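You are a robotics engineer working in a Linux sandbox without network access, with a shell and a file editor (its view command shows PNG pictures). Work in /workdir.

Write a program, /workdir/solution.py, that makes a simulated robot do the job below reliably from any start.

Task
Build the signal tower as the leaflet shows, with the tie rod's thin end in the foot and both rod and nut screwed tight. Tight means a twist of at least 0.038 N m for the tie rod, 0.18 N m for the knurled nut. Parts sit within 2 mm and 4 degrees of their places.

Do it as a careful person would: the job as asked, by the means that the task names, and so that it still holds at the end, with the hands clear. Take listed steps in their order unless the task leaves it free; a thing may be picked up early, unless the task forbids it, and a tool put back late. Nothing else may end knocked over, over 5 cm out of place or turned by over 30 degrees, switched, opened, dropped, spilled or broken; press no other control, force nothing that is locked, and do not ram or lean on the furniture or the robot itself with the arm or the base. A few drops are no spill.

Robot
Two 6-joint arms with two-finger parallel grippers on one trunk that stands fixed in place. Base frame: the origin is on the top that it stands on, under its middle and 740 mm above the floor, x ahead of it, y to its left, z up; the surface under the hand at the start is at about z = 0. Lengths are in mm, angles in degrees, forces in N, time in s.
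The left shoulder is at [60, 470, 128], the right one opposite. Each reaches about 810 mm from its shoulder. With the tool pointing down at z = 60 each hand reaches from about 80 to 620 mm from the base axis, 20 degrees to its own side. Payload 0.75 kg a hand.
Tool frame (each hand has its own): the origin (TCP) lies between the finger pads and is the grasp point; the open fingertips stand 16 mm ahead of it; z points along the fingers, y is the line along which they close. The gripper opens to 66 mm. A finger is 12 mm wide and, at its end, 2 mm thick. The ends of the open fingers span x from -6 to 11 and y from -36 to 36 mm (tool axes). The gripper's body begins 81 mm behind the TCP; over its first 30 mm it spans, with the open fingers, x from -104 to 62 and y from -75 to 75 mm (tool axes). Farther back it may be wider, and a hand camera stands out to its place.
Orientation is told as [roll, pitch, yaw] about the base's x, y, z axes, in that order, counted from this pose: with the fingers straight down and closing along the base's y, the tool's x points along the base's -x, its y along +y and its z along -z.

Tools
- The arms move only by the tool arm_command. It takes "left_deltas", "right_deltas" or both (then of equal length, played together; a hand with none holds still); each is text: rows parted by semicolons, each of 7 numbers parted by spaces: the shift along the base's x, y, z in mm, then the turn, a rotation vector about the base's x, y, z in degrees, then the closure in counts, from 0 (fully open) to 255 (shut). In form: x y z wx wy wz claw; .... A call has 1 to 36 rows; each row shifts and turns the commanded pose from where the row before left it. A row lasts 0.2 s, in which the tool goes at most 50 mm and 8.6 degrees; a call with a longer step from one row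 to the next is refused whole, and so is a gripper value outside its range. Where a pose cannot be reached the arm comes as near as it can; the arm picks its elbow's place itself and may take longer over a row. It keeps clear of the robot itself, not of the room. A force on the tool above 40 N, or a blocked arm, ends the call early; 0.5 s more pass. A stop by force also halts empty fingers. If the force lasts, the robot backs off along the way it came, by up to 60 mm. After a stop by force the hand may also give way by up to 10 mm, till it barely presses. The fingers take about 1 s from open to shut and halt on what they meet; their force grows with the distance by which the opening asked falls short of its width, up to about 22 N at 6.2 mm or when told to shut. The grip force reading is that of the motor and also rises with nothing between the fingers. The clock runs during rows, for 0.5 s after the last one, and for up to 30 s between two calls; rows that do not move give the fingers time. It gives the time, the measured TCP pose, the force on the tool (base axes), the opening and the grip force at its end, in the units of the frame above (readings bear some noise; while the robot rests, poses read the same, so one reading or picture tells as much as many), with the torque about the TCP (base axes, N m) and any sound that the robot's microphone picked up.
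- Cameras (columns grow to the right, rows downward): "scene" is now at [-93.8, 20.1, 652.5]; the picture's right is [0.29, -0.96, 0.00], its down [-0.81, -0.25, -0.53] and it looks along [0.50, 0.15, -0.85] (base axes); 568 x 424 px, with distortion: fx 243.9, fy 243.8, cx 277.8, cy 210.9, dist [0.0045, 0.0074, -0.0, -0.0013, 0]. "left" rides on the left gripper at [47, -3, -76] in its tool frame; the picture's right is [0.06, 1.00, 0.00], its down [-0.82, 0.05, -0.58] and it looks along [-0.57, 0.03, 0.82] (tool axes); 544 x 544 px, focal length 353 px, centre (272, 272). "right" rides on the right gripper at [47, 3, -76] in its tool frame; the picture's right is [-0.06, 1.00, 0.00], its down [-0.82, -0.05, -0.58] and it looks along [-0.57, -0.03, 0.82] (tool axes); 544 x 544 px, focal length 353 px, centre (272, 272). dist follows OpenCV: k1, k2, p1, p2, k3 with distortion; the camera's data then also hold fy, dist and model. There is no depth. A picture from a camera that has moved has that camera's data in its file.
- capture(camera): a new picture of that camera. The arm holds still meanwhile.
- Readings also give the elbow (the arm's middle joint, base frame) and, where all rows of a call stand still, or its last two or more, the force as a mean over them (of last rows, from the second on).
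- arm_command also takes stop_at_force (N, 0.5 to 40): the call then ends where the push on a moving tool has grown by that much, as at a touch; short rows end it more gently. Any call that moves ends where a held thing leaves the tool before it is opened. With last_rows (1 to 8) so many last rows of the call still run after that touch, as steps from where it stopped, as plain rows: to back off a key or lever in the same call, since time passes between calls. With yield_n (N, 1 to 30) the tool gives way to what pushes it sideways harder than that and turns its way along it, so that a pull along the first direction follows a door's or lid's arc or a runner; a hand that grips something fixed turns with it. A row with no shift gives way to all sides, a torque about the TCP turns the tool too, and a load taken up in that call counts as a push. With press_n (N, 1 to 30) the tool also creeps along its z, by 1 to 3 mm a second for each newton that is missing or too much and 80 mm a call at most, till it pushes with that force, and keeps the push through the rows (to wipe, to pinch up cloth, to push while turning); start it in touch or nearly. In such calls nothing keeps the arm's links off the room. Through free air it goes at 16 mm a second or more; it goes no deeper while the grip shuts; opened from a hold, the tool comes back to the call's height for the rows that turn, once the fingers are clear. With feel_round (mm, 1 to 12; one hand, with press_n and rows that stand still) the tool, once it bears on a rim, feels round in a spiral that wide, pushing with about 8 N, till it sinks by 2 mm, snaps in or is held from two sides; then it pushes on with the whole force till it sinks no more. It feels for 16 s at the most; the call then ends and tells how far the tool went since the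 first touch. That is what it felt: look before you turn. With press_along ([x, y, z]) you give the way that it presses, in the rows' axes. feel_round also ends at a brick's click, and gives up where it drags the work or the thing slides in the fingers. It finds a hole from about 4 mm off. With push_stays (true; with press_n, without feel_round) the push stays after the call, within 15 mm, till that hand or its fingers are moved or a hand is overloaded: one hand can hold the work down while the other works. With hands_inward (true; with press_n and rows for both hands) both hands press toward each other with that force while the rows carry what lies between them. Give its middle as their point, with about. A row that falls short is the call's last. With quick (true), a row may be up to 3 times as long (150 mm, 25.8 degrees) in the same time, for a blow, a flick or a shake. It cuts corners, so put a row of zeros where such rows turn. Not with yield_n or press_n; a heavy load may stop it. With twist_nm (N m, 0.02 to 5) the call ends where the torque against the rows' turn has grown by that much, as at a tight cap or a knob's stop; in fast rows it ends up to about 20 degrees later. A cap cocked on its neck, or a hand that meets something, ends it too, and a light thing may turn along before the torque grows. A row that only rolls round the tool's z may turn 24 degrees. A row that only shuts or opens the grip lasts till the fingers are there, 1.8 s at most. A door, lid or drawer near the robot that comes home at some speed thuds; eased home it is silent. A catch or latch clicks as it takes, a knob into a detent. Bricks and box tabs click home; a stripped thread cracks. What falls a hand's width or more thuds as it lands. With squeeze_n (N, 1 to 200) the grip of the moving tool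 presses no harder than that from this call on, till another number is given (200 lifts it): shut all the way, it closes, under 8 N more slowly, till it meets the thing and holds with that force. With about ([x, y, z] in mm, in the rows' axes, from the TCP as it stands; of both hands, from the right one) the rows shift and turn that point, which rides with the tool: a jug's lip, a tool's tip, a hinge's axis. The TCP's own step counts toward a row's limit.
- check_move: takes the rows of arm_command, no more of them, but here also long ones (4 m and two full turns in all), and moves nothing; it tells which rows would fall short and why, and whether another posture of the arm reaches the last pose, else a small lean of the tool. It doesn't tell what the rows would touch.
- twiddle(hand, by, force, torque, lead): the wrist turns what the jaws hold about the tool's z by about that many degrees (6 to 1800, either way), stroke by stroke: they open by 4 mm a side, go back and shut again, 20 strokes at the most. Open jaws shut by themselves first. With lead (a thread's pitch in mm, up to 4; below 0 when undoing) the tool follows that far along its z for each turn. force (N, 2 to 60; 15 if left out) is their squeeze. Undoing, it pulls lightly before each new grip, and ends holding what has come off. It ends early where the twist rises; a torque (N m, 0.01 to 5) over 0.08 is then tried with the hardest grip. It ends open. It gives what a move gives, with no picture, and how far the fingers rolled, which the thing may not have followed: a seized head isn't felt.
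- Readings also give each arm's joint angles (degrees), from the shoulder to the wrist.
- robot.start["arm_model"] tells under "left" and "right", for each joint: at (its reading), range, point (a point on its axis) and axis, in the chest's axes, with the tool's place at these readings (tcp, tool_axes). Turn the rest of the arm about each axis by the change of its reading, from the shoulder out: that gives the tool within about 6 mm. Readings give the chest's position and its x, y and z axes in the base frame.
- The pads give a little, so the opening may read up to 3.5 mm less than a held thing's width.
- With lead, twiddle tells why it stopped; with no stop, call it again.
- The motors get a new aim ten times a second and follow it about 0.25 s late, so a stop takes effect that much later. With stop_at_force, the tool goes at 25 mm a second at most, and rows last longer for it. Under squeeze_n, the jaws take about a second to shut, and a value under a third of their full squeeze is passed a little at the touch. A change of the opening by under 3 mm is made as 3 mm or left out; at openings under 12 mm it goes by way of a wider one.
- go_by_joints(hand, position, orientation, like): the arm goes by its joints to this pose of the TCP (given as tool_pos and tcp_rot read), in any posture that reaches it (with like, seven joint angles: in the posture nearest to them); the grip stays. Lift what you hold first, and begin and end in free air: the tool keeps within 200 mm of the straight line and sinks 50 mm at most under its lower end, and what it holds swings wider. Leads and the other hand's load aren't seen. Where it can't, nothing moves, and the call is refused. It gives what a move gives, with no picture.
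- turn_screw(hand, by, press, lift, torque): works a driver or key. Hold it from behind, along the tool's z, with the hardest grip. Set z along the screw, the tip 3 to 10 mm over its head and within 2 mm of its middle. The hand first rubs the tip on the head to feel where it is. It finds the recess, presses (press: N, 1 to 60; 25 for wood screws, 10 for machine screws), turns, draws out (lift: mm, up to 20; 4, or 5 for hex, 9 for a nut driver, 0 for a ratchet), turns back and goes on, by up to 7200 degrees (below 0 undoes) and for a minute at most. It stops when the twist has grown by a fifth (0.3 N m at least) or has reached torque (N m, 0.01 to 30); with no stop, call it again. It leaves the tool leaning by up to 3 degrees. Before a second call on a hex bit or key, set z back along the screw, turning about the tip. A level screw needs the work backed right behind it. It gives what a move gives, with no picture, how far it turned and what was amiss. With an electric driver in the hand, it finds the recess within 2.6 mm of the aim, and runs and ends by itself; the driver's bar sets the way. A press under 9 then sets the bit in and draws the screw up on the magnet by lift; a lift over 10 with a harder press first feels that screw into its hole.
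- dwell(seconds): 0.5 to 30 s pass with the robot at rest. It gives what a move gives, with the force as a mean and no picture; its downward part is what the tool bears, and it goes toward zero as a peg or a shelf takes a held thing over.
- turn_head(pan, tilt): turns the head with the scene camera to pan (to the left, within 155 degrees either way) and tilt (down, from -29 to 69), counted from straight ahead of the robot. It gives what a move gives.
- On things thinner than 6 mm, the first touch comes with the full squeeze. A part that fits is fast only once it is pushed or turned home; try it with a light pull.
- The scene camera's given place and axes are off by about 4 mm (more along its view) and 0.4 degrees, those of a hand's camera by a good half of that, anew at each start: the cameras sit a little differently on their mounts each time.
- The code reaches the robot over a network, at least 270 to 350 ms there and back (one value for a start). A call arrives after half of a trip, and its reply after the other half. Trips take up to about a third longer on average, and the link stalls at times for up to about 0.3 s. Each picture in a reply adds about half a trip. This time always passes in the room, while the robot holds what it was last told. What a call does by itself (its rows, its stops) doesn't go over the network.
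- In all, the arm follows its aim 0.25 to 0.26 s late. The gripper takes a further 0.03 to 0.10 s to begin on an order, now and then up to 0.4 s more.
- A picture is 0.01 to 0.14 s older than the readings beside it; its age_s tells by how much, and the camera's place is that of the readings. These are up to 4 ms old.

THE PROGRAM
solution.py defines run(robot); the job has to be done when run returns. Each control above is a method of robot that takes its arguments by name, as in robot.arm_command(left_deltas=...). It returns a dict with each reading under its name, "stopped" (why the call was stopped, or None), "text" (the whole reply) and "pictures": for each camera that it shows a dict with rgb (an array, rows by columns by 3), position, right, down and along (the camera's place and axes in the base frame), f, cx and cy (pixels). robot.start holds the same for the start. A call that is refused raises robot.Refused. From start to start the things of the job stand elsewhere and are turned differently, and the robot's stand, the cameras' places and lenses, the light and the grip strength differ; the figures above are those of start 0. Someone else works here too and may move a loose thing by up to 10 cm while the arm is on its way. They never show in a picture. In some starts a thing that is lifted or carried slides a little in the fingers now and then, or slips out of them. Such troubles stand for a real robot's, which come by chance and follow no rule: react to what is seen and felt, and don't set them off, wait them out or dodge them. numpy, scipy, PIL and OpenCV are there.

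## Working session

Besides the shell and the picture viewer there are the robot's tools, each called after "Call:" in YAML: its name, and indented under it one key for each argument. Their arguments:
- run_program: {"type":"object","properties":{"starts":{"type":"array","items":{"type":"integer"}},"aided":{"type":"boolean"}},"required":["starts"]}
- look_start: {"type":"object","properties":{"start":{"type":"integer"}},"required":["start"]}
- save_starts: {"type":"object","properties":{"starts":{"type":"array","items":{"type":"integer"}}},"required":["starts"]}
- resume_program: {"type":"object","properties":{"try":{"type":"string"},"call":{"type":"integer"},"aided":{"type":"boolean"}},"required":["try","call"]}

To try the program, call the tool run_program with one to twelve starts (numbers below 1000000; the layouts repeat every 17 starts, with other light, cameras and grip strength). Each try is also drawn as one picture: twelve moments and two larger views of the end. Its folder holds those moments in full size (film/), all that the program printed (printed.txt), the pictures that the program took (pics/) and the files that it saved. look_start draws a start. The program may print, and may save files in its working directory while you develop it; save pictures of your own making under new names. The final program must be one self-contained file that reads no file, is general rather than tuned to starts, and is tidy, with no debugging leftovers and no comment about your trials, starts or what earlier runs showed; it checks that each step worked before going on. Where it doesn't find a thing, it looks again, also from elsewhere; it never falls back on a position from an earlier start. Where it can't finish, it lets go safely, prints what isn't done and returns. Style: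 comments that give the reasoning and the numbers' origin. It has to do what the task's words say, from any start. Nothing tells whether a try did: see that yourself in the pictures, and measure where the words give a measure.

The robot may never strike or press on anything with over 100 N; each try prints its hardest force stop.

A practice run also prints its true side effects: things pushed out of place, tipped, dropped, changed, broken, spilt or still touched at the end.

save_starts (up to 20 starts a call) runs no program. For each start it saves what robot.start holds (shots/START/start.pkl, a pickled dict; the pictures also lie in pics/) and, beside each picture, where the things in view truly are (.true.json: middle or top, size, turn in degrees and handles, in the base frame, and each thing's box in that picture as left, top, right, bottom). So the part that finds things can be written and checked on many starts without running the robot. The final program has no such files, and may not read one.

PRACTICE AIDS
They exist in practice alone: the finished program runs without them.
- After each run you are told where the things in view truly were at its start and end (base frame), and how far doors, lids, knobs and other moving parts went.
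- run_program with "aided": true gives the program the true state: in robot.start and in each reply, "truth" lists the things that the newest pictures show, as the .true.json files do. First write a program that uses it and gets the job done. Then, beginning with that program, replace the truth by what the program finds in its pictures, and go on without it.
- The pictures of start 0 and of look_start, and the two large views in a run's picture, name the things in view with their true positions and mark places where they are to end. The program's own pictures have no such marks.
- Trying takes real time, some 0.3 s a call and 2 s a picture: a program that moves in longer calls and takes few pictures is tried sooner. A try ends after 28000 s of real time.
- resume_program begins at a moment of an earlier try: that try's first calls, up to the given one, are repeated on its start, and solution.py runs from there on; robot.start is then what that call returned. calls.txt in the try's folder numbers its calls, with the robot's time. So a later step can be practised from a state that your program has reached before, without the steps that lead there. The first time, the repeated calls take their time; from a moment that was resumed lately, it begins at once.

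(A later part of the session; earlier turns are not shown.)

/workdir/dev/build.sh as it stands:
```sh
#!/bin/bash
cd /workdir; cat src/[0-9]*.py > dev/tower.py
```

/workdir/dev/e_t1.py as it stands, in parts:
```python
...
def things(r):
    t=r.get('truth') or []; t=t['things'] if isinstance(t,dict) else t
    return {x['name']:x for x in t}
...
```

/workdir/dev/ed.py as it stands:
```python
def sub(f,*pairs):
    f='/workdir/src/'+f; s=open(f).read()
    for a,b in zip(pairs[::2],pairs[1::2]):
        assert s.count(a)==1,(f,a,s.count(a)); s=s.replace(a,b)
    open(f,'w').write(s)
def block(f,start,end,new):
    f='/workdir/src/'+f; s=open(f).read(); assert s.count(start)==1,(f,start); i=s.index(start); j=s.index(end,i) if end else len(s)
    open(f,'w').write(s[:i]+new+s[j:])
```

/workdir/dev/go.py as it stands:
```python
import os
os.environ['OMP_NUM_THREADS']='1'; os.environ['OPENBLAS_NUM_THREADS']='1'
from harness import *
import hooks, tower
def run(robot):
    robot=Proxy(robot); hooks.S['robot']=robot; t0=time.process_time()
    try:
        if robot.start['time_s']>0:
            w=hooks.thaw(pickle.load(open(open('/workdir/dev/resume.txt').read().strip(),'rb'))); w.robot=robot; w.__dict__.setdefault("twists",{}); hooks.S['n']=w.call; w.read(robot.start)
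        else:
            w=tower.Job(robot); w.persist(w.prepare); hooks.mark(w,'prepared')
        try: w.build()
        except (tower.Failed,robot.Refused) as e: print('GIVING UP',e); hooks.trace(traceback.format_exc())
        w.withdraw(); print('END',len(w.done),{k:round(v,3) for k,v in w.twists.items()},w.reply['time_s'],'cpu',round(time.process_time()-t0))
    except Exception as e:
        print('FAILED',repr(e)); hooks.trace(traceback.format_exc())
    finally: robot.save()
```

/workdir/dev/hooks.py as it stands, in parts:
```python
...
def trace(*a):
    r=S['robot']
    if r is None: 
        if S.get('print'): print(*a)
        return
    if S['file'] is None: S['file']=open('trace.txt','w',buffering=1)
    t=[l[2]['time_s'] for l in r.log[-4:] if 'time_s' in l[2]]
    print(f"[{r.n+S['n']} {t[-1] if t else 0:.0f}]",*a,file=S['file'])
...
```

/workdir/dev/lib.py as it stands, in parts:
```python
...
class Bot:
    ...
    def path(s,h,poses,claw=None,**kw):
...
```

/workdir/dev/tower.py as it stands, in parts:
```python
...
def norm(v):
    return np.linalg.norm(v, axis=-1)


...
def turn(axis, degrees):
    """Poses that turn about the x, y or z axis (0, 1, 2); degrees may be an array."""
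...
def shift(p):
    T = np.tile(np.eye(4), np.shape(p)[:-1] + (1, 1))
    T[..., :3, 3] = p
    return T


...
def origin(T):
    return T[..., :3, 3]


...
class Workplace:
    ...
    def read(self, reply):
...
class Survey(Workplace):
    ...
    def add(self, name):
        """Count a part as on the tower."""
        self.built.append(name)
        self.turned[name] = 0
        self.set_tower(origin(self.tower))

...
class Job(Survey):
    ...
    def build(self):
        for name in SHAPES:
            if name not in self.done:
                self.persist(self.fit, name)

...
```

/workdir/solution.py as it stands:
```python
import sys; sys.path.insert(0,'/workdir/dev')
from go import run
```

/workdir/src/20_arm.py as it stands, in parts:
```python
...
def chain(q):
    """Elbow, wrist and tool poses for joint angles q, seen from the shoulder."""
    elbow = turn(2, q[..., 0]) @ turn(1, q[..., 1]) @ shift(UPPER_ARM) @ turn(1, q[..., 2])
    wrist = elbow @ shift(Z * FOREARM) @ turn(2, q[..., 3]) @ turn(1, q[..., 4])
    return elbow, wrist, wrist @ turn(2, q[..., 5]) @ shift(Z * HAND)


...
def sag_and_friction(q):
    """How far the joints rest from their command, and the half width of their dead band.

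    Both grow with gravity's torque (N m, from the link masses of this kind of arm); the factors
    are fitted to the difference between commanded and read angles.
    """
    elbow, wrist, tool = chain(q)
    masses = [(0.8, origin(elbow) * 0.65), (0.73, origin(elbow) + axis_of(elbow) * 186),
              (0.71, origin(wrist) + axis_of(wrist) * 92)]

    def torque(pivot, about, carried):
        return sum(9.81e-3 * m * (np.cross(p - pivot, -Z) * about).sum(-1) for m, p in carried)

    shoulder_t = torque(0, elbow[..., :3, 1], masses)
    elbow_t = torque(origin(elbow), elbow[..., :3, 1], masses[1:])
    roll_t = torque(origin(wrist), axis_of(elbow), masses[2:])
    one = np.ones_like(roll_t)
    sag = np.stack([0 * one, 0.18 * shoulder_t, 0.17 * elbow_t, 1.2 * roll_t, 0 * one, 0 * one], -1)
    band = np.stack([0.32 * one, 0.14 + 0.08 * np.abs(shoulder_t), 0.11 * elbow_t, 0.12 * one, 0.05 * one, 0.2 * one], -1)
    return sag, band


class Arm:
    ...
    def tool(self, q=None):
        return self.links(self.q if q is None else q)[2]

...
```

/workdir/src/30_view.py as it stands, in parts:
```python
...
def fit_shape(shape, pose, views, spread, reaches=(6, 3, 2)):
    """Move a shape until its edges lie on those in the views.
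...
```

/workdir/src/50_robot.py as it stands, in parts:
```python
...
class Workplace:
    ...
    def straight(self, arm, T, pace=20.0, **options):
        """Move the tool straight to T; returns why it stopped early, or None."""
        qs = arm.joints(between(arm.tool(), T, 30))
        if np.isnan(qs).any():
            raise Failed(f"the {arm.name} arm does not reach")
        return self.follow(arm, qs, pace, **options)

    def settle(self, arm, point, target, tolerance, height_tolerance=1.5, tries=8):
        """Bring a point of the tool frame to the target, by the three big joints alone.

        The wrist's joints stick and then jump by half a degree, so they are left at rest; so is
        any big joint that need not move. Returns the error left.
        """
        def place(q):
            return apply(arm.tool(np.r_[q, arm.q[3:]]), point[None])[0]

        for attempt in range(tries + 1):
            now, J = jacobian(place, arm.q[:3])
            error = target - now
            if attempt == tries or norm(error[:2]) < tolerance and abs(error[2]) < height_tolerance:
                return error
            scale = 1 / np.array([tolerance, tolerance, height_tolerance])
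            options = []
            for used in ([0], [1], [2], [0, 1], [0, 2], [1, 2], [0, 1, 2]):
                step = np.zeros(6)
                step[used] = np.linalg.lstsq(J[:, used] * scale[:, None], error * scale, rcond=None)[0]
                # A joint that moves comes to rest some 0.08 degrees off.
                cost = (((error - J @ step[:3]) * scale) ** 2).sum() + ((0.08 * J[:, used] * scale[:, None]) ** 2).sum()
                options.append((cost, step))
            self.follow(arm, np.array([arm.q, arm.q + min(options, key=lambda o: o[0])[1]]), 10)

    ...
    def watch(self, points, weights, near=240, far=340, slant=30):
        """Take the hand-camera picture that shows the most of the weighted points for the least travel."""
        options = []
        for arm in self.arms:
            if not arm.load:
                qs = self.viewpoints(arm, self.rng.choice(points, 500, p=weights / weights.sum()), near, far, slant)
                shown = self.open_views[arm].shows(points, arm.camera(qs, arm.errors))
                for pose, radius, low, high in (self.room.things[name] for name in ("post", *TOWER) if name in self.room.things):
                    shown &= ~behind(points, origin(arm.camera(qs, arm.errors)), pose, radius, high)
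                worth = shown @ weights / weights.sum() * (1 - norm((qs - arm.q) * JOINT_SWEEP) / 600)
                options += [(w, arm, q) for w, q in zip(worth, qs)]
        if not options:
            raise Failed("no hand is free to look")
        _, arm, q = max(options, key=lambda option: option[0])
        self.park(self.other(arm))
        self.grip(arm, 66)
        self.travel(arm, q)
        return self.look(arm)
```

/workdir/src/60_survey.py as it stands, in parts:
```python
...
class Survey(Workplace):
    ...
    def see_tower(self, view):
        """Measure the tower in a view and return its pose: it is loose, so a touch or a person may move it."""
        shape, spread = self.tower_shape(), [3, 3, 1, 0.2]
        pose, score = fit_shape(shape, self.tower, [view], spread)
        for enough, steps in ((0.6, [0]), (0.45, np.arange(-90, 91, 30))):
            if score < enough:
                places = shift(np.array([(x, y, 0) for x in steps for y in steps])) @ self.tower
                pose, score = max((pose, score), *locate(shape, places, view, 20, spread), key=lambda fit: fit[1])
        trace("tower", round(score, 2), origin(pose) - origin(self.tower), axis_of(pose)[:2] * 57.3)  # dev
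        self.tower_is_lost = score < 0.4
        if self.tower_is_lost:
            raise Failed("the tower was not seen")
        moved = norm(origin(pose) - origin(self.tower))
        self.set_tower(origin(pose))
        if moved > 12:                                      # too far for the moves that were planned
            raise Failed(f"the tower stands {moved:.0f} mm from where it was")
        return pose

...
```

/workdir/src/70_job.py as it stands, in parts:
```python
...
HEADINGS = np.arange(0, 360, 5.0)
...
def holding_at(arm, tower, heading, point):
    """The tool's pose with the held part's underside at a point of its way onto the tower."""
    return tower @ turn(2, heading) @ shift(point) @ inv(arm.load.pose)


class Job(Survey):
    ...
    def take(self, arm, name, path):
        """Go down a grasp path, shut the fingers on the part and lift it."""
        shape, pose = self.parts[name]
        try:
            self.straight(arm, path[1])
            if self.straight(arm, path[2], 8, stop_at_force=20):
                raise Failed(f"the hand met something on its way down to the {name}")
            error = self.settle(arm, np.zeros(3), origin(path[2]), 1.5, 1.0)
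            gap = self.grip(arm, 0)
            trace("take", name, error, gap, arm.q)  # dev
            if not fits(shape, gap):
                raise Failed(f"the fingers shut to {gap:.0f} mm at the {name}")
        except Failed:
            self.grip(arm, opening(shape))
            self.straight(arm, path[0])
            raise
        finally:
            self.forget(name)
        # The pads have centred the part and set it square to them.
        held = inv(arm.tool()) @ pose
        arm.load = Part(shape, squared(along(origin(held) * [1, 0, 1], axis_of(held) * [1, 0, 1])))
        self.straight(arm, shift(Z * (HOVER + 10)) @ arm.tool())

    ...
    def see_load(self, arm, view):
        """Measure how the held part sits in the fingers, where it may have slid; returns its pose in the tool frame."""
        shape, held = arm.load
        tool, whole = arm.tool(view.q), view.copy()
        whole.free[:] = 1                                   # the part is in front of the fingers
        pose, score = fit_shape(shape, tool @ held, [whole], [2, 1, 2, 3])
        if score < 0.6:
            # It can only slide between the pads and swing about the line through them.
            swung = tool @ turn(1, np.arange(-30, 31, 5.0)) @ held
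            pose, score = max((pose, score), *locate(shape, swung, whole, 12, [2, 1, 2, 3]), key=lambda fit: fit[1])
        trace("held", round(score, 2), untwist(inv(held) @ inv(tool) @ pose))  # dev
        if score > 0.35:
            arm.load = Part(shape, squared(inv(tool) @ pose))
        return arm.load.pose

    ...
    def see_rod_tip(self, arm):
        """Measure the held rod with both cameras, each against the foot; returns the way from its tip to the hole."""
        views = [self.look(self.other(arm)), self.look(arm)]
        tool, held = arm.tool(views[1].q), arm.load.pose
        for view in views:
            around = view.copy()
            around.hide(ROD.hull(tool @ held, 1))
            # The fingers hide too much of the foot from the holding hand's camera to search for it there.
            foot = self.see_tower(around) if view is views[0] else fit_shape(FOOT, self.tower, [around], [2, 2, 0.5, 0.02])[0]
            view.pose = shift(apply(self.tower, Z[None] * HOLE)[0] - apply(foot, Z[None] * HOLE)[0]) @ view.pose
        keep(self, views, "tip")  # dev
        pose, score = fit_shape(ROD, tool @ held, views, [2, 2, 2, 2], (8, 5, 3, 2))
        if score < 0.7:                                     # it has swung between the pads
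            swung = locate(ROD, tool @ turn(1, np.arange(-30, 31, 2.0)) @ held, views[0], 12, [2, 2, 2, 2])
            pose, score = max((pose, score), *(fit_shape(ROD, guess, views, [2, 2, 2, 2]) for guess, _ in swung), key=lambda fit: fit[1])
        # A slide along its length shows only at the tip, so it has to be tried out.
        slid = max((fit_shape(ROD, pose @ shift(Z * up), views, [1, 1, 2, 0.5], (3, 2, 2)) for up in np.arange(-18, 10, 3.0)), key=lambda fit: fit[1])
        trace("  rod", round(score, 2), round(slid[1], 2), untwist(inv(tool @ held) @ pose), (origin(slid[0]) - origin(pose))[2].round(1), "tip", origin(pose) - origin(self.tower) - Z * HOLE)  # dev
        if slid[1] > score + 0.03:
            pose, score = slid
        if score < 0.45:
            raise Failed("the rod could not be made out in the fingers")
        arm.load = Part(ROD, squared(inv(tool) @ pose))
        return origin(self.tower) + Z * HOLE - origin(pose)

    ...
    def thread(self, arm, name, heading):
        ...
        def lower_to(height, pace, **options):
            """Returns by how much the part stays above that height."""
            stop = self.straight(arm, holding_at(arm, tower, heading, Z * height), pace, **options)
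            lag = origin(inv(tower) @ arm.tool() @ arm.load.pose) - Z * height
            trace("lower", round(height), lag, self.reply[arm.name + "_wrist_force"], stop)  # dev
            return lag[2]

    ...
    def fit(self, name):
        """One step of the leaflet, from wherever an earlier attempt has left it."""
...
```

```bash
cd /workdir; cat src/30_view.py src/37_find.py
```

```text
# ---------------------------------------------------------------------------------- pictures

def colour_cast(picture):
    """A camera's tint, from the robot's own neutral black: it fills a tenth or more of any picture."""
    pixels = cv2.blur(picture["rgb"], (5, 5)).reshape(-1, 3).astype(float)
    grey = pixels[np.argsort(pixels.sum(1))[len(pixels) // 50:len(pixels) // 8]].mean(0)
    return grey / grey.mean()


def warmth(rgb):
    """Red against blue: about -0.17 on the board's mat, 0 on grey and 0.25 on wood."""
    return (rgb[..., 0] - rgb[..., 2]) / (rgb[..., 0] + rgb[..., 2] + 30)


class View:
    """A picture, freed of its tint, with its camera's pose (columns: right, down, along)."""

    def __init__(self, picture, cast):
        self.raw, self.cast = np.ascontiguousarray(picture["rgb"], np.uint8), cast.astype(np.float32)
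        self.focal = np.array([picture["f"], picture.get("fy", picture["f"])])
        self.centre = np.array([picture["cx"], picture["cy"]]) - 0.5
        if "dist" in picture:
            self.raw = cv2.undistort(self.raw, self.lens, np.array(picture["dist"], float))
        u, _, vt = np.linalg.svd(np.array([picture[k] for k in ("right", "down", "along")], float).T)
        self.pose = shift(np.array(picture["position"], float))
        self.pose[:3, :3] = u @ vt
        # The root evens out the contrast of edges in light and dark places.
        self.image = cv2.GaussianBlur(np.sqrt(self.rgb / 255), (0, 0), 0.8)
        self.free = np.ones(self.raw.shape[:2], np.uint8)

    @property
    def rgb(self):
        return self.raw / self.cast

    @property
    def lens(self):
        return np.array([[self.focal[0], 0, self.centre[0]], [0, self.focal[1], self.centre[1]], [0, 0, 1]])

    def project(self, points, pose=None):
        """Pixels of the points; those behind the camera land far outside the picture."""
        c = apply(inv(self.pose if pose is None else pose), points)
        return np.where(c[..., 2:] > 15, c[..., :2] / np.maximum(c[..., 2:], 15) * self.focal + self.centre, -1e4)

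    def on_plane(self, pixels, height):
        rays = np.c_[(pixels - self.centre) / self.focal, np.ones(len(pixels))] @ self.pose[:3, :3].T
        eye = origin(self.pose)
        return eye + rays * ((height - eye[2]) / np.minimum(rays[:, 2], -1e-3))[:, None]

    def flat(self, image, plane, size, cell):
        """A map of the plane's xy, size mm wide round its origin, filled from an image of this view."""
        count = np.round(np.array(size) / cell).astype(int)
        to_camera = (inv(self.pose) @ plane @ shift(np.r_[-(count - 1) / 2 * cell, 0]))[:3, [0, 1, 3]] * [cell, cell, 1]
        return cv2.warpPerspective(image, self.lens @ to_camera, tuple(count), flags=cv2.INTER_LINEAR | cv2.WARP_INVERSE_MAP)

    def index(self, pixels):
        height, width = self.free.shape
        i = np.clip(np.round(pixels), 0, [width - 1, height - 1]).astype(int)
        return i[..., 1], i[..., 0]

    def sees(self, pixels):
        inside = ((pixels > 4) & (pixels < np.array(self.free.shape[::-1]) - 5)).all(-1)
        return inside & (self.free[self.index(pixels)] > 0)

    def shows(self, points, pose=None):
        """Which points lie near and steep enough below the camera, and 25 mm inside the free picture."""
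        ray = origin(self.pose if pose is None else pose)[..., None, :] - points
        margin = cv2.distanceTransform(np.pad(self.free, 1), cv2.DIST_L2, 3)[1:-1, 1:-1][self.index(self.project(points, pose))]
        return (margin * norm(ray) > 25 * self.focal[0]) & (norm(ray) < 420) & (ray[..., 2] > 0.7 * norm(ray))

    def copy(self):
        """The same picture with a mask of its own."""
        view = copy.copy(self)
        view.free = self.free.copy()
        return view

    def inside(self, points):
        """A mask of the free pixels in the convex hull of the points."""
        mask, pixels = np.zeros_like(self.free), self.project(points)
        pixels = pixels[pixels[:, 0] > -1e4]
        if len(pixels) > 2:
            cv2.fillConvexPoly(mask, cv2.convexHull(np.round(pixels).astype(np.int32)), 1)
        return mask & self.free

    def hide(self, points):
        self.free -= self.inside(points)

    def brightness(self):
        """That of the mat or the table, which fill most of the picture and are about equally bright in blue."""
        return np.percentile(self.rgb[::4, ::4, 2], 75) / 255

    def hsv(self):
        return cv2.split(cv2.cvtColor(self.image ** 2, cv2.COLOR_RGB2HSV))

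    def edge_maps(self):
        """For each of eight directions, how clear an edge across it lies at or next to each pixel (0 to 1)."""
        gx, gy = (cv2.Sobel(self.image, -1, *order, scale=1 / 8) for order in ((1, 0), (0, 1)))
        xx, xy, yy = (cv2.GaussianBlur((a * b).sum(2), (0, 0), 0.6) for a, b in ((gx, gx), (gx, gy), (gy, gy)))
        maps = []
        for c, s, _ in circle(16)[:8].tolist():
            across = c * c * xx + 2 * c * s * xy + s * s * yy
            ahead, behind = (cv2.warpAffine(across, np.array([[1, 0, k * c], [0, 1, k * s]]), across.shape[::-1]) for k in (-1, 1))
            # Only the ridge counts, and only within 27 degrees of the direction.
            ridge = np.sqrt(np.maximum(across - 4 * (xx + yy - across), 0)) * (across >= np.maximum(ahead, behind))
            clear = np.clip((ridge - 0.006) / 0.014, 0, 1)
            maps.append(cv2.GaussianBlur(cv2.dilate(clear, np.ones((3, 3))), (0, 0), 0.7))
        return np.array(maps)

    def slide(self, points, tangents, reach):
        """The shift, up to reach pixels, at which most of the points lie on edges of their direction,
        and that share of them."""
        pixels = self.project(points)
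        ahead = self.project(points + 0.1 * tangents) - pixels
        directions = np.round(np.arctan2(-ahead[:, 0], ahead[:, 1]) * 8 / np.pi).astype(int) % 8
        seen = self.sees(pixels)
        votes = np.zeros((2 * reach + 1, 2 * reach + 1), np.float32)
        for k, (u, v) in zip(directions[seen].tolist(), (np.round(pixels[seen]).astype(int) - reach).tolist()):
            window = self.edge_maps[k, max(v, 0):v + 2 * reach + 1, max(u, 0):u + 2 * reach + 1]
            votes[max(-v, 0):, max(-u, 0):][:window.shape[0], :window.shape[1]] += window
        return np.array(np.unravel_index(votes.argmax(), votes.shape))[::-1] - reach, votes.max() / (seen.sum() + 10)

    def snap(self, points, tangents, reach, kind="edge"):
        """Look across each point, up to reach pixels off, for any "edge", a thin bright "line", or
        the blue mat on the tangent's left with "wood" or something "dark" on its right.

        Returns which points are in sight, which found one, and their pixels and normals.
        """
        pixels = self.project(points)
        ahead = unit(self.project(points + 0.1 * tangents) - pixels)
        normals = ahead[:, ::-1] * [1, -1]
        t = np.arange(-reach - 2, reach + 2.01, 0.5)
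        samples = pixels[:, None] + t[:, None] * normals[:, None]
        profile = sum(cv2.remap(self.image, (samples + k * ahead[:, None]).astype(np.float32), None, cv2.INTER_CUBIC,
                                borderMode=cv2.BORDER_REPLICATE) for k in (-1, 0, 1)) / 3
        slope = profile[:, 5:-3] - profile[:, 3:-5]
        curve = strength = norm(slope)
        if kind == "line":
            light = profile.sum(2)
            curve = light[:, 4:-4]
            strength = (curve - np.maximum(light[:, :-8], light[:, 8:])) * 0.75
        elif kind != "edge":
            beside, mat = profile[:, :-8], profile[:, 8:]
            if kind == "wood":
                right_kind = (beside[..., 0] > beside[..., 1]) & (beside[..., 1] > beside[..., 2] + 0.01)
            else:
                right_kind = beside[..., 2] < 0.9 * mat[..., 2]
            strength = np.where(right_kind & (mat[..., 2] > mat[..., 0] + 0.02), strength * 0.6, 0)
        t = t[4:-4]
        peaks = np.zeros_like(curve)
        peaks[:, 1:-1] = np.where((curve[:, 1:-1] >= curve[:, :-2]) & (curve[:, 1:-1] > curve[:, 2:]), strength[:, 1:-1], 0)
        # Of the clear peaks the nearest wins; 0.012 is about three times the pictures' grain.
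        k = np.clip((np.clip(peaks, 0, 0.05) ** 0.7 * np.exp(-(t / reach) ** 2)).argmax(1), 1, len(t) - 2)
        rows = np.arange(len(k))
        a, b, c = curve[rows, k - 1], curve[rows, k], curve[rows, k + 1]
        off = t[k] + 0.5 * np.clip((a - c) / (2 * (a - 2 * b + c) - 1e-9), -1, 1)
        seen = self.sees(pixels)
        return seen, seen & (peaks[rows, k] > 0.012), pixels + normals * off[:, None], normals


def descend(distances, x, prior, scale, rounds=3):
    """Robust Gauss-Newton on pixel distances, with prior as the information about x = 0.

    Returns x, the distances left and the information that they hold.
    """
    for _ in range(rounds):
        r, J = jacobian(distances, x)
        weight = 1 / (1 + (r / scale) ** 2) ** 2
        H = J.T @ (J * weight[:, None])
        x = x - np.linalg.solve(H + prior, J.T @ (weight * r) + prior @ x)
    return x, distances(x), H


class Shape:
    """A turned part: its sections as (radius, height) corners, the circular edges that show well,
    and the cylinders (radius, from, to) whose outline shows. Heights count from its underside."""

    def __init__(self, sections, rings, walls):
        self.sections = [np.array(section, float) for section in sections]
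        self.rings, self.walls = rings, walls
        self.radius, self.height = np.vstack(self.sections).max(0)
        solid = np.zeros((int(self.height * 4) + 18, int(self.radius * 4) + 10), np.uint8)     # 0.25 mm cells
        for section in self.sections:
            cv2.fillPoly(solid, [np.round((section + [0, 2]) * 4).astype(np.int32)], 1)
        self.solid = cv2.erode(solid, np.ones((5, 5), np.uint8)) > 0

    @staticmethod
    def stack(parts):
        """One shape from several on a common axis, given as (shape, height of its underside)."""
        return Shape([section + [0, z] for shape, z in parts for section in shape.sections],
                     [(r, h + z) for shape, z in parts for r, h in shape.rings],
                     [(r, low + z, high + z) for shape, z in parts for r, low, high in shape.walls])

    def middle(self, pose):
        return origin(pose) + axis_of(pose) * self.height / 2

    def hull(self, pose, margin=0.0):
        return cylinder_hull(pose, self.radius + margin, -margin, self.height + margin)

    def outline(self, pose):
        """Points whose hull is the tightest round the part."""
        return apply(pose, np.vstack([circle(24) * r + Z * z for r, z in np.vstack(self.sections)]))

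    def edges(self, pose, view, spacing=4.0):
        """Points about spacing pixels apart on the edges that the view can see, with their tangents."""
        eye = apply(inv(pose), origin(view.pose)[None])[0]
        step = spacing * norm(eye - Z * self.height / 2) / view.focal[0]
        points, tangents = [], []
        for r, z in self.rings:
            a = np.linspace(0, 2 * np.pi, int(np.clip(2 * np.pi * r / step, 10, 100)), endpoint=False)
            points.append(np.c_[r * np.cos(a), r * np.sin(a), z + 0 * a])
            tangents.append(np.c_[-np.sin(a), np.cos(a), 0 * a])
        out = np.hypot(eye[0], eye[1])
        for r, low, high in self.walls:
            if out > 1.3 * r:
                z = np.linspace(low, high, int(np.clip((high - low) * out / norm(eye) / step, 1, 60)) + 2)[1:-1]
                for a in np.arctan2(eye[1], eye[0]) + np.arccos(r / out) * np.array([-1, 1]):
                    points.append(np.c_[r * np.cos(a) + 0 * z, r * np.sin(a) + 0 * z, z])
                    tangents.append(np.tile(Z, (len(z), 1)))
        points, tangents = np.vstack(points), np.vstack(tangents)
        rays = points[:, None] + unit(eye - points)[:, None] * np.r_[1:8:0.7, 8:np.hypot(2 * self.radius, self.height):2.5][:, None]
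        r = np.minimum(np.hypot(rays[..., 0], rays[..., 1]) * 4 + 0.5, self.solid.shape[1] - 1).astype(int)
        z = np.clip((rays[..., 2] + 2) * 4 + 0.5, 0, self.solid.shape[0] - 1).astype(int)
        visible = ~self.solid[z, r].any(1)
        return apply(pose, points[visible]), tangents[visible] @ pose[:3, :3].T


def fit_shape(shape, pose, views, spread, reaches=(6, 3, 2)):
    """Move a shape until its edges lie on those in the views.

    spread tells how far off the pose may be: mm along its x, y and z, then degrees of lean.
    Returns the pose and its score: the share of its visible edges that the pictures bear out.
    """
    pivot = pose @ shift(Z * shape.height / 2)
    prior = np.diag(np.r_[spread[:3], spread[3], spread[3]] ** -2.0)

    def moved(x):
        return pivot @ twist(np.r_[x, 0]) @ shift(-Z * shape.height / 2)

    x = np.zeros(5)
    for reach in reaches:
        matches, in_sight = [], 0
        for view in views:
            points, tangents = shape.edges(moved(x), view)
            if len(points):
                seen, found, pixels, normals = view.snap(points, tangents, reach)
                matches.append((view, apply(inv(moved(x)), points[found]), pixels[found], normals[found]))
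                in_sight += seen.sum()
        if sum(len(m[1]) for m in matches) < 12:
            return pose, 0.0

        def distances(x):
            return np.concatenate([((v.project(apply(moved(x), p)) - at) * n).sum(1) for v, p, at, n in matches])

        x, r, _ = descend(distances, x, prior, max(reach / 3, 0.6))
    return moved(x), (np.abs(r) < 0.8).sum() / in_sight


def locate(shape, poses, view, reach, spread, tries=3):
    """Try a shape in each of the poses, slid level by up to reach mm, and fit the most promising.

    Returns their poses and scores.
    """
    trials = []
    for pose in poses:
        middle = shape.middle(pose)
        scale = view.focal[0] / norm(middle - origin(view.pose))
        offset, share = view.slide(*shape.edges(pose, view, 5), int(reach * scale) + 1)
        trials.append((share, shift(view.on_plane(view.project(middle[None]) + offset, middle[2])[0] - middle) @ pose))
    trials.sort(key=lambda trial: -trial[0])
    return [fit_shape(shape, pose, [view], spread, (3, 2, 2)) for _, pose in trials[:tries]]


# ---------------------------------------------------------------------------------- finding the parts

Part = collections.namedtuple("Part", "shape pose")

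# How a part can rest, as (lean, number of headings): level, on the board's edge, on its side, upside down.
RESTS = [(0, 1), (17, 6), (33, 10), (90, 60), (163, 6), (180, 1)]
# Hue, its tolerance and the least saturation; wood has the nut's hue and the mat the blue tier's, but paler.
COLOURS = {"red": (357, 13, 0.45), "orange": (23, 10, 0.58), "green": (138, 25, 0.35), "blue": (222, 14, 0.5), "nut": (45, 12, 0.5)}
# The coloured parts come first: their white insides would pass for a white part.
SEARCH_ORDER = [*COLOURS, "buzzer", "white", "cover", "rod"]
LOOKALIKES = {"white": "cover", "cover": "white"}
# The work top within the arms' reach as a map of 2 mm cells, at about the parts' mid height.
GRID = np.stack(np.meshgrid(np.arange(-60, 560, 2.0), np.arange(-520, 520, 2.0), [22.0]), -1)[:, :, 0]


def off_board(board, points):
    """How far the points lie outside the board's edge; < 0 on the board."""
    return (np.abs(apply(inv(board), points)[..., :2]) - BOARD_HALF).max(-1)


def floor(board, points):
    """The height of what lies under the points: the board or the table."""
    return np.where(off_board(board, points) < 0, BOARD_TOP, 0.0)


def colour_mask(view, name):
    """The free pixels that have the named part's colour."""
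    hue, saturation, value = view.hsv
    if name in COLOURS:
        middle, tolerance, least = COLOURS[name]
        mask = (np.abs(wrap(hue - middle)) < tolerance) & (saturation > least)
    else:
        mask = (saturation < 0.2) & ((value < 0.62 * view.brightness) == (name == "buzzer"))
    return mask.astype(np.float32) * view.free


def has_colour(view, name, pose):
    """Whether the named part's colour shows at this pose; a coloured tier may be mostly white from above."""
    inside = view.inside(SHAPES[name].hull(pose, -2))
    return (colour_mask(view, name) * inside).sum() > (0.22 if name in COLOURS else 0.65) * inside.sum() + 20


def likely_spots(view, names):
    """A few (name, likelihood, point) where these parts may lie: the colour is right, and edges run all ways."""
    pixels = view.project(GRID).astype(np.float32)
    free = view.sees(pixels)
    if not free.any():
        return
    x, y, width, height = cv2.boundingRect(free.astype(np.uint8))
    grid, pixels, free = (m[y:y + height, x:x + width] for m in (GRID, pixels, free))
    image, shown = cv2.remap(view.image, pixels, None, cv2.INTER_LINEAR), view.shows(grid)
    gx, gy = (cv2.Sobel(image, -1, *order, scale=1 / 8) for order in ((1, 0), (0, 1)))
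    tensor = np.stack([(a * b).sum(2) for a, b in ((gx, gx), (gx, gy), (gy, gy))], -1)
    strength = tensor[..., 0] + tensor[..., 2]
    tensor *= (free * strength / (strength ** 2 + 0.02 ** 4))[..., None]    # all edges over the grain count alike
    for name in names:
        sigma = SHAPES[name].radius / 3.5
        xx, xy, yy = cv2.split(cv2.GaussianBlur(tensor, (0, 0), sigma))
        colour = cv2.GaussianBlur(cv2.remap(colour_mask(view, name), pixels, None, cv2.INTER_LINEAR), (0, 0), sigma)
        likelihood = (xx + yy - np.hypot(xx - yy, 2 * xy)) * np.minimum(colour, 0.7) * shown
        for _ in range(3):
            row, column = np.unravel_index(likelihood.argmax(), likelihood.shape)
            if likelihood[row, column] > 0.1:
                yield name, likelihood[row, column], grid[row, column]
            cv2.circle(likelihood, (int(column), int(row)), int(3 * sigma), 0, -1)


def merit(view, name, pose, score):
    """How well a fit agrees with a picture: its score, how much of the edges at its place are its
    own, and how little of its colour lies beside it."""
    shape, own = SHAPES[name], np.zeros_like(view.free)
    own[view.index(view.project(shape.edges(pose, view, 2)[0]))] = 1
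    own = cv2.dilate(own, cv2.getStructuringElement(cv2.MORPH_ELLIPSE, (7, 7)))
    edges = view.edge_maps.max(0) * view.inside(shape.hull(pose, 1))
    colour = colour_mask(view, name) * view.inside(shape.hull(pose, 6)) * (name in COLOURS)
    stray = (colour * (1 - view.inside(shape.outline(pose)))).sum() / (colour.sum() + 1)
    return score + 0.8 * (edges * own).sum() / (edges.sum() + 1) - stray


def best_rest(name, view, point, board, earlier):
    """Try each way of resting near the point; returns the merit, score and pose of the best.

    earlier, a view or None, is asked as well: from two sides a lean or a flip shows best.
    """
    fits, shape, ground = [], SHAPES[name], floor(board, point[None])[0]
    for lean, count in RESTS:
        c, s = np.abs([np.cos(np.radians(lean)), np.sin(np.radians(lean))])
        middle = view.on_plane(view.project(point[None]), ground * (1 - s * c) + shape.radius * s * 0.9 + shape.height / 2 * c)[0]
        poses = shift(middle) @ turn(2, np.arange(count) * 360 / count) @ turn(1, lean) @ shift(-Z * shape.height / 2)
        for pose, score in locate(shape, poses, view, 1.1 * shape.radius, [3, 3, 3, 6], 2 + count // 12):
            merits = [merit(view, name, pose, score)]
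            if earlier:
                merits.append(merit(earlier, name, *fit_shape(shape, pose, [earlier], [1.5, 1.5, 1.5, 1.5], (4, 2, 2))))
            # A part leans only where its middle overhangs the board's edge, and is seldom not upright.
            lean = angle(axis_of(pose), Z)
            odd = 0.22 * (6 < lean % 90 < 84 and off_board(board, shape.middle(pose)[None])[0] < -6) + 0.04 * (lean > 60)
            fits.append((np.mean(merits) - odd, score, pose))
    return max(fits, key=lambda fit: fit[0])


def recognise(name, view, point, board, earlier=None):
    """The pose and score of the named part if it lies near the point; the score is 0 for its lookalike."""
    own, score, pose = best_rest(name, view, point, board, earlier)
    if score > 0.4 and name in LOOKALIKES and best_rest(LOOKALIKES[name], view, point, board, earlier)[0] > own:
        score = 0.0
    return pose, score


def find_rod_top(view, expected):
    """The middle of the standing rod's end face, an even disc 3 mm in radius, up to 2.5 mm from the expected pose."""
    image = view.flat(view.image, expected, (13, 13), 0.1)
    slope = np.sqrt(sum((cv2.Sobel(image, -1, *order, scale=1 / 8) ** 2).sum(2) for order in ((1, 0), (0, 1))))
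    radius = np.hypot(*np.mgrid[-40:41, -40:41]) / 10
    rim, face = np.abs(radius - 3) < 0.2, radius < 2.5
    template = (rim / rim.sum() - 1.5 * face / face.sum()).astype(np.float32)
    # The face may be lighter or darker than its chamfer, so all slopes over the grain count alike.
    votes = cv2.matchTemplate(slope / (slope + 0.003), template, cv2.TM_CCORR)
    return apply(expected, np.r_[(np.array(cv2.minMaxLoc(votes)[3]) - (len(votes) - 1) / 2) / 10, 0][None])[0]


def steel(view, board):
    """How much each pixel looks like the rod (0 to 1): grey on the mat, or darker or lighter than the table round it.

    Edges do not serve here: the shiny rod's highlights are sharper than its outline.
    """
    rgb = cv2.GaussianBlur(view.rgb, (0, 0), 0.7)
    pixels = np.indices(view.free.shape)[::-1].reshape(2, -1).T
    outside = off_board(board, view.on_plane(pixels, BOARD_TOP)).reshape(view.free.shape)
    tones, light = warmth(rgb), np.clip(rgb[..., 1], 0, 255).astype(np.uint8)
    mat = (outside < -8) & (view.free > 0)
    on_mat = (tones - np.median(tones[mat])) / 0.1 - 0.2 if mat.any() else 0
    on_table = np.abs(np.log((light + 10.0) / (cv2.medianBlur(light, 51) + 10.0))) / 0.3 - 0.2
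    unlike = np.clip(on_mat * mat + on_table * (outside > 14), 0, 1) * (tones < 0.08)
    # What is hidden counts as half steel, so that a sliver of a finger next to its mask makes no rod.
    return np.where(view.free, unlike, 0.5).astype(np.float32)


def match_rod(view, image, plane, headings, size, cell):
    """Lay the rod's outline on a map of the plane; returns the best match and the pose of the rod's middle, x along it."""
    x, y = np.meshgrid(np.arange(-108, 108.1, cell), np.arange(-10, 10.1, cell))
    corners = ROD.sections[0][1:-1]
    radius = np.interp(x + ROD.height / 2, corners[:, 1], corners[:, 0], left=-cell, right=-cell)
    body = np.clip((radius - np.abs(y)) / cell + 0.5, 0, 1)
    template = ((body * 1.7 - 0.7) / body.sum()).astype(np.float32)
    matches = []
    for frame in plane @ turn(2, headings):
        votes = cv2.matchTemplate(view.flat(image, frame, size, cell), template, cv2.TM_CCORR)
        _, best, _, at = cv2.minMaxLoc(votes)
        matches.append((best, frame @ shift(np.r_[(np.array(at) - (np.array(votes.shape[::-1]) - 1) / 2) * cell, 0])))
    return max(matches, key=lambda match: match[0])


def find_rod(view, board):
    """The lying rod's pose, how well it matches (0.8 in full view), and whether its thin end was told for sure."""
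    image, middle = steel(view, board), view.on_plane(view.centre[None], 15)[0]
    _, pose = match_rod(view, image, shift(middle), np.arange(0, 180, 2.5), (620, 440), 2)

    def at_height(height):
        return shift(view.on_plane(view.project(origin(pose)[None]), height)[0] - origin(pose)) @ pose

    slot = inv(board @ shift(SLOT)) @ at_height(SLOT[2])
    on_rests = abs(slot[0, 3]) < 6 and abs(slot[1, 3]) < 100 and abs(slot[0, 0]) < 0.06
    pose = at_height(SLOT[2] if on_rests else floor(board, origin(pose)[None])[0] + ROD.radius)
    (worse, _), (score, pose) = sorted((match_rod(view, image, pose, way + np.arange(-2, 2.1, 0.25), (240, 30), 0.5)
                                        for way in (0, 180)), key=lambda match: match[0])
    pose = pose @ turn(1, 90) @ shift(-Z * ROD.height / 2)
    # The thin end lacks about a hundredth of the outline's area, so half of that is a clear lead.
    ends = apply(pose, np.array([[0, 0, -6], [0, 0, ROD.height + 6]]))
    sure = score - worse > 0.003 and view.sees(view.project(ends)).all() and norm(ends - origin(view.pose)).max() < 380
    return pose, score, sure
```

```bash
cd /workdir; cat src/40_room.py; python3 -m pyflakes dev/final.py 2>&1 | head; awk 'length>140' dev/final.py | wc -l; wc dev/final.py
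```

```text
# ---------------------------------------------------------------------------------- free space

def finger_corners(gap, side):
    """Corners of one finger's sections from tip to root, in the tool frame: (sections, 4, 3)."""
    #            z  x from  x to  thickness
    sections = [(18, -3, 8, 3), (8, -6, 11, 6), (-3, -8, 12, 9), (-16, -14, 17, 13), (-30, -21, 23, 18),
                (-45, -29, 29, 23), (-62, -30, 30, 30), (-78, -30, 30, 36)]
    return np.array([[(x, side * (gap / 2 + y), z) for x in (low, high) for y in (0, thick)]
                     for z, low, high, thick in sections], float)


def hand_balls(gap):
    """Balls (x, y, z, radius) that cover the hand, in the tool frame."""
    fingers = np.vstack([finger_corners(gap, side).reshape(-1, 3) for side in (-1, 1)])
    rail = [(x, y, -93, 13) for x in (-12, 12) for y in np.linspace(-64, 64, 7)]
    camera = [(50, y, z, 8) for y in (-6, 6) for z in (-80, -90)] + [(34, 0, -92, 12)]
    bracket = [(x, y, z, 12) for y in (-11, 11) for x, z in ((-88, -106), (-93, -118), (-65, -104), (-40, -102))]
    motor = [(0, 0, z, 36) for z in (-125, -160, -200)]
    return np.vstack([np.c_[fingers, np.zeros(len(fingers))], rail, camera, bracket, motor])


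def shape_balls(shape, pose):
    """Balls that cover a shape's outside."""
    if shape is ROD:
        points, radius = np.linspace(4, ROD.height - 4, 20)[:, None] * Z, ROD.radius
    else:
        a, radius = np.arange(10) * np.pi / 5, 2.0
        ring = np.c_[np.cos(a), np.sin(a), 0 * a] * (shape.radius - radius)
        points = np.r_[ring + Z * radius, ring + Z * (shape.height - radius)]
    return np.c_[apply(pose, points), np.full(len(points), radius)]


def arm_balls(arm, q, gap, load=None):
    """Centres and radii of the balls that cover an arm and its load at joint angles q."""
    elbow, _, tool = arm.links(q)
    balls = hand_balls(gap) if load is None else np.r_[hand_balls(gap), load]
    forearm = apply(elbow, np.linspace(0, 250, 6)[:, None] * Z)
    upper = origin(arm.nominal_base) + (origin(elbow) - origin(arm.nominal_base))[..., None, :] * np.array([[0.5], [0.75]])
    return np.concatenate([apply(tool, balls[:, :3]), forearm, upper], -2), np.r_[balls[:, 3], [42] * 8]


def behind(points, eyes, pose, radius, height):
    """For each eye, which of the points an upright cylinder hides, or comes within 20 mm of hiding."""
    ray, foot = eyes[:, None] - points, origin(pose) - points
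    share = (ray[..., :2] * foot[:, :2]).sum(-1) / ((ray[..., :2] ** 2).sum(-1) + 1e-9)
    share = np.clip(share, 0, np.clip((foot[:, 2] + height) / ray[..., 2], 0, 1))
    return norm((ray * share[..., None] - foot)[..., :2]) < radius + 20


TOWER = ("base", "stack", "mast")               # the cylinders that stand for the tower in a Room


class Room:
    """What the arms must keep off: upright and lying cylinders by name, the table and the leaflet."""

    def __init__(self):
        self.board = None
        # The head's post rises from a foot at the base's origin.
        self.things = {"post foot": (np.eye(4), 62, 0, 70), "post": (along(np.zeros(3), [-0.1, 0, 1]), 32, 0, 700)}

    def put(self, name, shape, pose):
        self.things[name] = (pose, shape.radius, 0, shape.height)

    def distance(self, points, ignore=()):
        d = np.full(points.shape[:-1], np.inf)
        if "floor" not in ignore:
            d = points[..., 2] - floor(self.board, points)
        # The leaflet stands at least 15 mm behind the board; it is 420 mm wide and 265 mm high and
        # leans back by 25 degrees or more. It may stand off the middle, so room beside it counts less.
        x, y, z = np.moveaxis(apply(inv(self.board), points), -1, 0)
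        front = (BOARD_HALF[0] + 15 - x) * np.cos(np.radians(25)) + z * np.sin(np.radians(25))
        d = np.minimum(d, np.maximum(front, np.maximum((np.abs(y) - 215) * 0.5, z - 270)))
        for name, (pose, radius, low, high) in self.things.items():
            if name not in ignore:
                p = apply(inv(pose), points)
                out, off = np.hypot(p[..., 0], p[..., 1]) - radius, np.maximum(low - p[..., 2], p[..., 2] - high)
                d = np.minimum(d, np.hypot(np.maximum(out, 0), np.maximum(off, 0)) + np.minimum(np.maximum(out, off), 0))
        return d


def comfort(q):
    """Degrees to the nearest joint limit or singular posture; < 0 out of reach.

    The singular ones are the stretched elbow, the straight wrist and the wrist over the shoulder.
    """
    wrist_out = origin(chain(q * [0, 1, 1, 0, 0, 0])[1])[..., 0]
    singular = np.minimum(np.minimum(q[..., 2] - 14, q[..., 4] - 10), (wrist_out - 70) / 4)
    return np.nan_to_num(np.minimum(np.minimum(q - JOINT_MIN, JOINT_MAX - q).min(-1), singular), nan=-99)


JOINT_SWEEP = np.array([1, 1, 1, 0.5, 0.5, 0.3])        # the wrist's joints sweep less room than the others


def joint_line(a, b, step=2.0):
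    return np.linspace(a, b, int(np.abs((b - a) * JOINT_SWEEP).max() / step) + 2)


def find_route(start, goal, clearance, rng):
    """The corners of a short way from start to goal whose straight legs stay clear, or None.

    It tries up to two corners, drawn at random round the two ends.
    """
    ends = np.array([start, goal])
    room_at_ends, least_comfort = clearance(ends), min(2, comfort(ends).min() - 1)

    def free(a, b):
        """Whether the leg keeps 22 mm off everything, or less near an end that is itself closer."""
        qs = joint_line(a, b)
        need = np.minimum(22, (room_at_ends - 1.5 + norm((qs[:, None] - ends) * JOINT_SWEEP)).min(1))
        return (comfort(qs) > least_comfort).all() and (clearance(qs) >= need).all()

    def cost(route):
        legs = norm(np.diff(route, axis=0) * JOINT_SWEEP)
        return legs.sum() + 10 * (legs > 0).sum()           # a halt takes as long as some 10 degrees

    if free(start, goal):
        return [goal]
    for spread in (15, 25, 35):
        draws = ends[:, None] + rng.normal(size=(2, 80, 6)) * rng.uniform(3, spread, (2, 80, 1)) * [1, 1, 1, 1, 1, 0]
        outs, ins = ([end] + [q for q in near if free(end, q)] for end, near in zip(ends, draws))
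        for route in sorted(([start, a, b, goal] for a in outs for b in ins), key=cost)[:400]:
            if free(route[1], route[2]):
                return [b for a, b in zip(route, route[1:]) if (a != b).any()]
    return None
python3.13: No module named pyflakes
2
 1890 12843 98908 dev/final.py
```

```bash
cd /workdir; cat > dev/lint.py <<'EOF'
import ast,re,sys,builtins
s=open(sys.argv[1]).read(); t=ast.parse(s); names=set()
for n in ast.walk(t):
    if isinstance(n,(ast.FunctionDef,ast.ClassDef)): names.add(n.name)
    if isinstance(n,ast.Name) and isinstance(n.ctx,ast.Store): names.add(n.id)
    if isinstance(n,ast.Attribute) and isinstance(n.ctx,ast.Store): names.add(n.attr)
    if isinstance(n,ast.arg): names.add(n.arg)
    if isinstance(n,(ast.Import,ast.ImportFrom)): names|={a.asname or a.name for a in n.names}
loads={n.id for n in ast.walk(t) if isinstance(n,ast.Name) and isinstance(n.ctx,ast.Load)}
attrs={n.attr for n in ast.walk(t) if isinstance(n,ast.Attribute) and isinstance(n.ctx,ast.Load)}
print('unused',sorted(names-loads-attrs)); print('undefined',sorted(loads-names-set(dir(builtins))-{'why'}))
for f in ast.walk(t):
    if isinstance(f,ast.FunctionDef):
        st={n.id for n in ast.walk(f) if isinstance(n,ast.Name) and isinstance(n.ctx,ast.Store)}|{a.arg for a in f.args.args}
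        ld={n.id for n in ast.walk(f) if isinstance(n,ast.Name) and isinstance(n.ctx,ast.Load)}
        u=st-ld-{'_','self'}
        if u: print(f.name,u)
EOF
cat > dev/final.sh <<'EOF'
#!/bin/bash
cd /workdir; cat src/[0-9]*.py | grep -v '# dev$' > solution.py; python3 dev/lint.py solution.py; md5sum solution.py
EOF
cat > dev/stub.sh <<'EOF'
#!/bin/bash
cd /workdir; sh dev/build.sh; printf "import sys; sys.path.insert(0,'/workdir/dev')\nfrom go import run\n" > solution.py
EOF
sh dev/final.sh; awk 'length>140' solution.py
```

```text
unused ['_', 'run']
undefined []
sag_and_friction {'tool'}
watch {'low'}
take {'error'}
thread {'stop'}
lower_to {'stop'}
102c63c6bc56cc19933abe06f6174034  solution.py
            yield self.room.board @ shift(SLOT) @ turn(0, np.array([-90, 90])) @ shift(-Z * ROD.height / 2) @ turn(2, HEADINGS[::3])[:, None]
        slid = max((fit_shape(ROD, pose @ shift(Z * up), views, [1, 1, 2, 0.5], (3, 2, 2)) for up in np.arange(-18, 10, 3.0)), key=lambda fit: fit[1])
```

```bash
cd /workdir; python3 - <<'EOF'
import sys; sys.path.insert(0,'dev')
from ed import *
sub('20_arm.py','''    elbow, wrist, tool = chain(q)
    masses''','''    elbow, wrist, _ = chain(q)
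    masses''')
sub('50_robot.py','for pose, radius, low, high in (self.room.things[name]','for pose, radius, _, high in (self.room.things[name]')
sub('70_job.py','''            error = self.settle(arm, np.zeros(3), origin(path[2]), 1.5, 1.0)
''','''            self.settle(arm, np.zeros(3), origin(path[2]), 1.5, 1.0)
''','trace("take", name, error, gap, arm.q)','trace("take", name, origin(path[2]) - origin(arm.tool()), gap, arm.q)',
'''            stop = self.straight(arm, holding_at(arm, tower, heading, Z * height), pace, **options)
''','''            self.straight(arm, holding_at(arm, tower, heading, Z * height), pace, **options)
''','''_wrist_force"], stop)  # dev''','''_wrist_force"], self.reply["stopped"])  # dev''',
'''            yield self.room.board @ shift(SLOT) @ turn(0, np.array([-90, 90])) @ shift(-Z * ROD.height / 2) @ turn(2, HEADINGS[::3])[:, None]
''','''            lying = self.room.board @ shift(SLOT) @ turn(0, np.array([-90, 90])) @ shift(-Z * ROD.height / 2)
            yield lying @ turn(2, HEADINGS[::3])[:, None]
''','''        slid = max((fit_shape(ROD, pose @ shift(Z * up), views, [1, 1, 2, 0.5], (3, 2, 2)) for up in np.arange(-18, 10, 3.0)), key=lambda fit: fit[1])
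''','''        slid = best_of(fit_shape(ROD, pose @ shift(Z * up), views, [1, 1, 2, 0.5], (3, 2, 2)) for up in np.arange(-18, 10, 3.0))
''','''max((pose, score), *(fit_shape(ROD, guess, views, [2, 2, 2, 2]) for guess, _ in swung), key=lambda fit: fit[1])''',
'''best_of([(pose, score)] + [fit_shape(ROD, guess, views, [2, 2, 2, 2]) for guess, _ in swung])''',
'''max((pose, score), *locate(shape, swung, whole, 12, [2, 1, 2, 3]), key=lambda fit: fit[1])''','''best_of([(pose, score)] + locate(shape, swung, whole, 12, [2, 1, 2, 3]))''')
sub('60_survey.py','''max((pose, score), *locate(shape, places, view, 20, spread), key=lambda fit: fit[1])''','''best_of([(pose, score)] + locate(shape, places, view, 20, spread))''')
sub('30_view.py','''def locate(shape,''','''def best_of(fits):
    return max(fits, key=lambda fit: fit[1])


def locate(shape,''')
sub('50_robot.py','''        any big joint that need not move. Returns the error left.
''','''        any big joint that need not move.
''','''        for attempt in range(tries + 1):
            now, J''','''        for _ in range(8):
            now, J''','''            if attempt == tries or norm(error[:2]) < tolerance and abs(error[2]) < height_tolerance:
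                return error
''','''            if norm(error[:2]) < tolerance and abs(error[2]) < height_tolerance:
                return
''','height_tolerance=1.5, tries=8):','height_tolerance=1.5):')
EOF
grep -n "settle(" src/*.py; sh dev/final.sh
```

```text
src/50_robot.py:160:    def settle(self, arm, point, target, tolerance, height_tolerance=1.5):
src/70_job.py:110:            self.settle(arm, np.zeros(3), origin(path[2]), 1.5, 1.0)
src/70_job.py:226:                self.settle(arm, origin(arm.load.pose), origin(self.tower) + Z * (HOLE + 4), 0.5)
src/70_job.py:256:        self.settle(arm, origin(arm.load.pose), top + Z * 3, 0.6 if shape is NUT else 1.0)
src/70_job.py:322:            self.settle(arm, np.zeros(3), point, 0.7)
unused ['_', 'run']
undefined []
bd379cea72c9ec11f9a404107dba8ab2  solution.py
```

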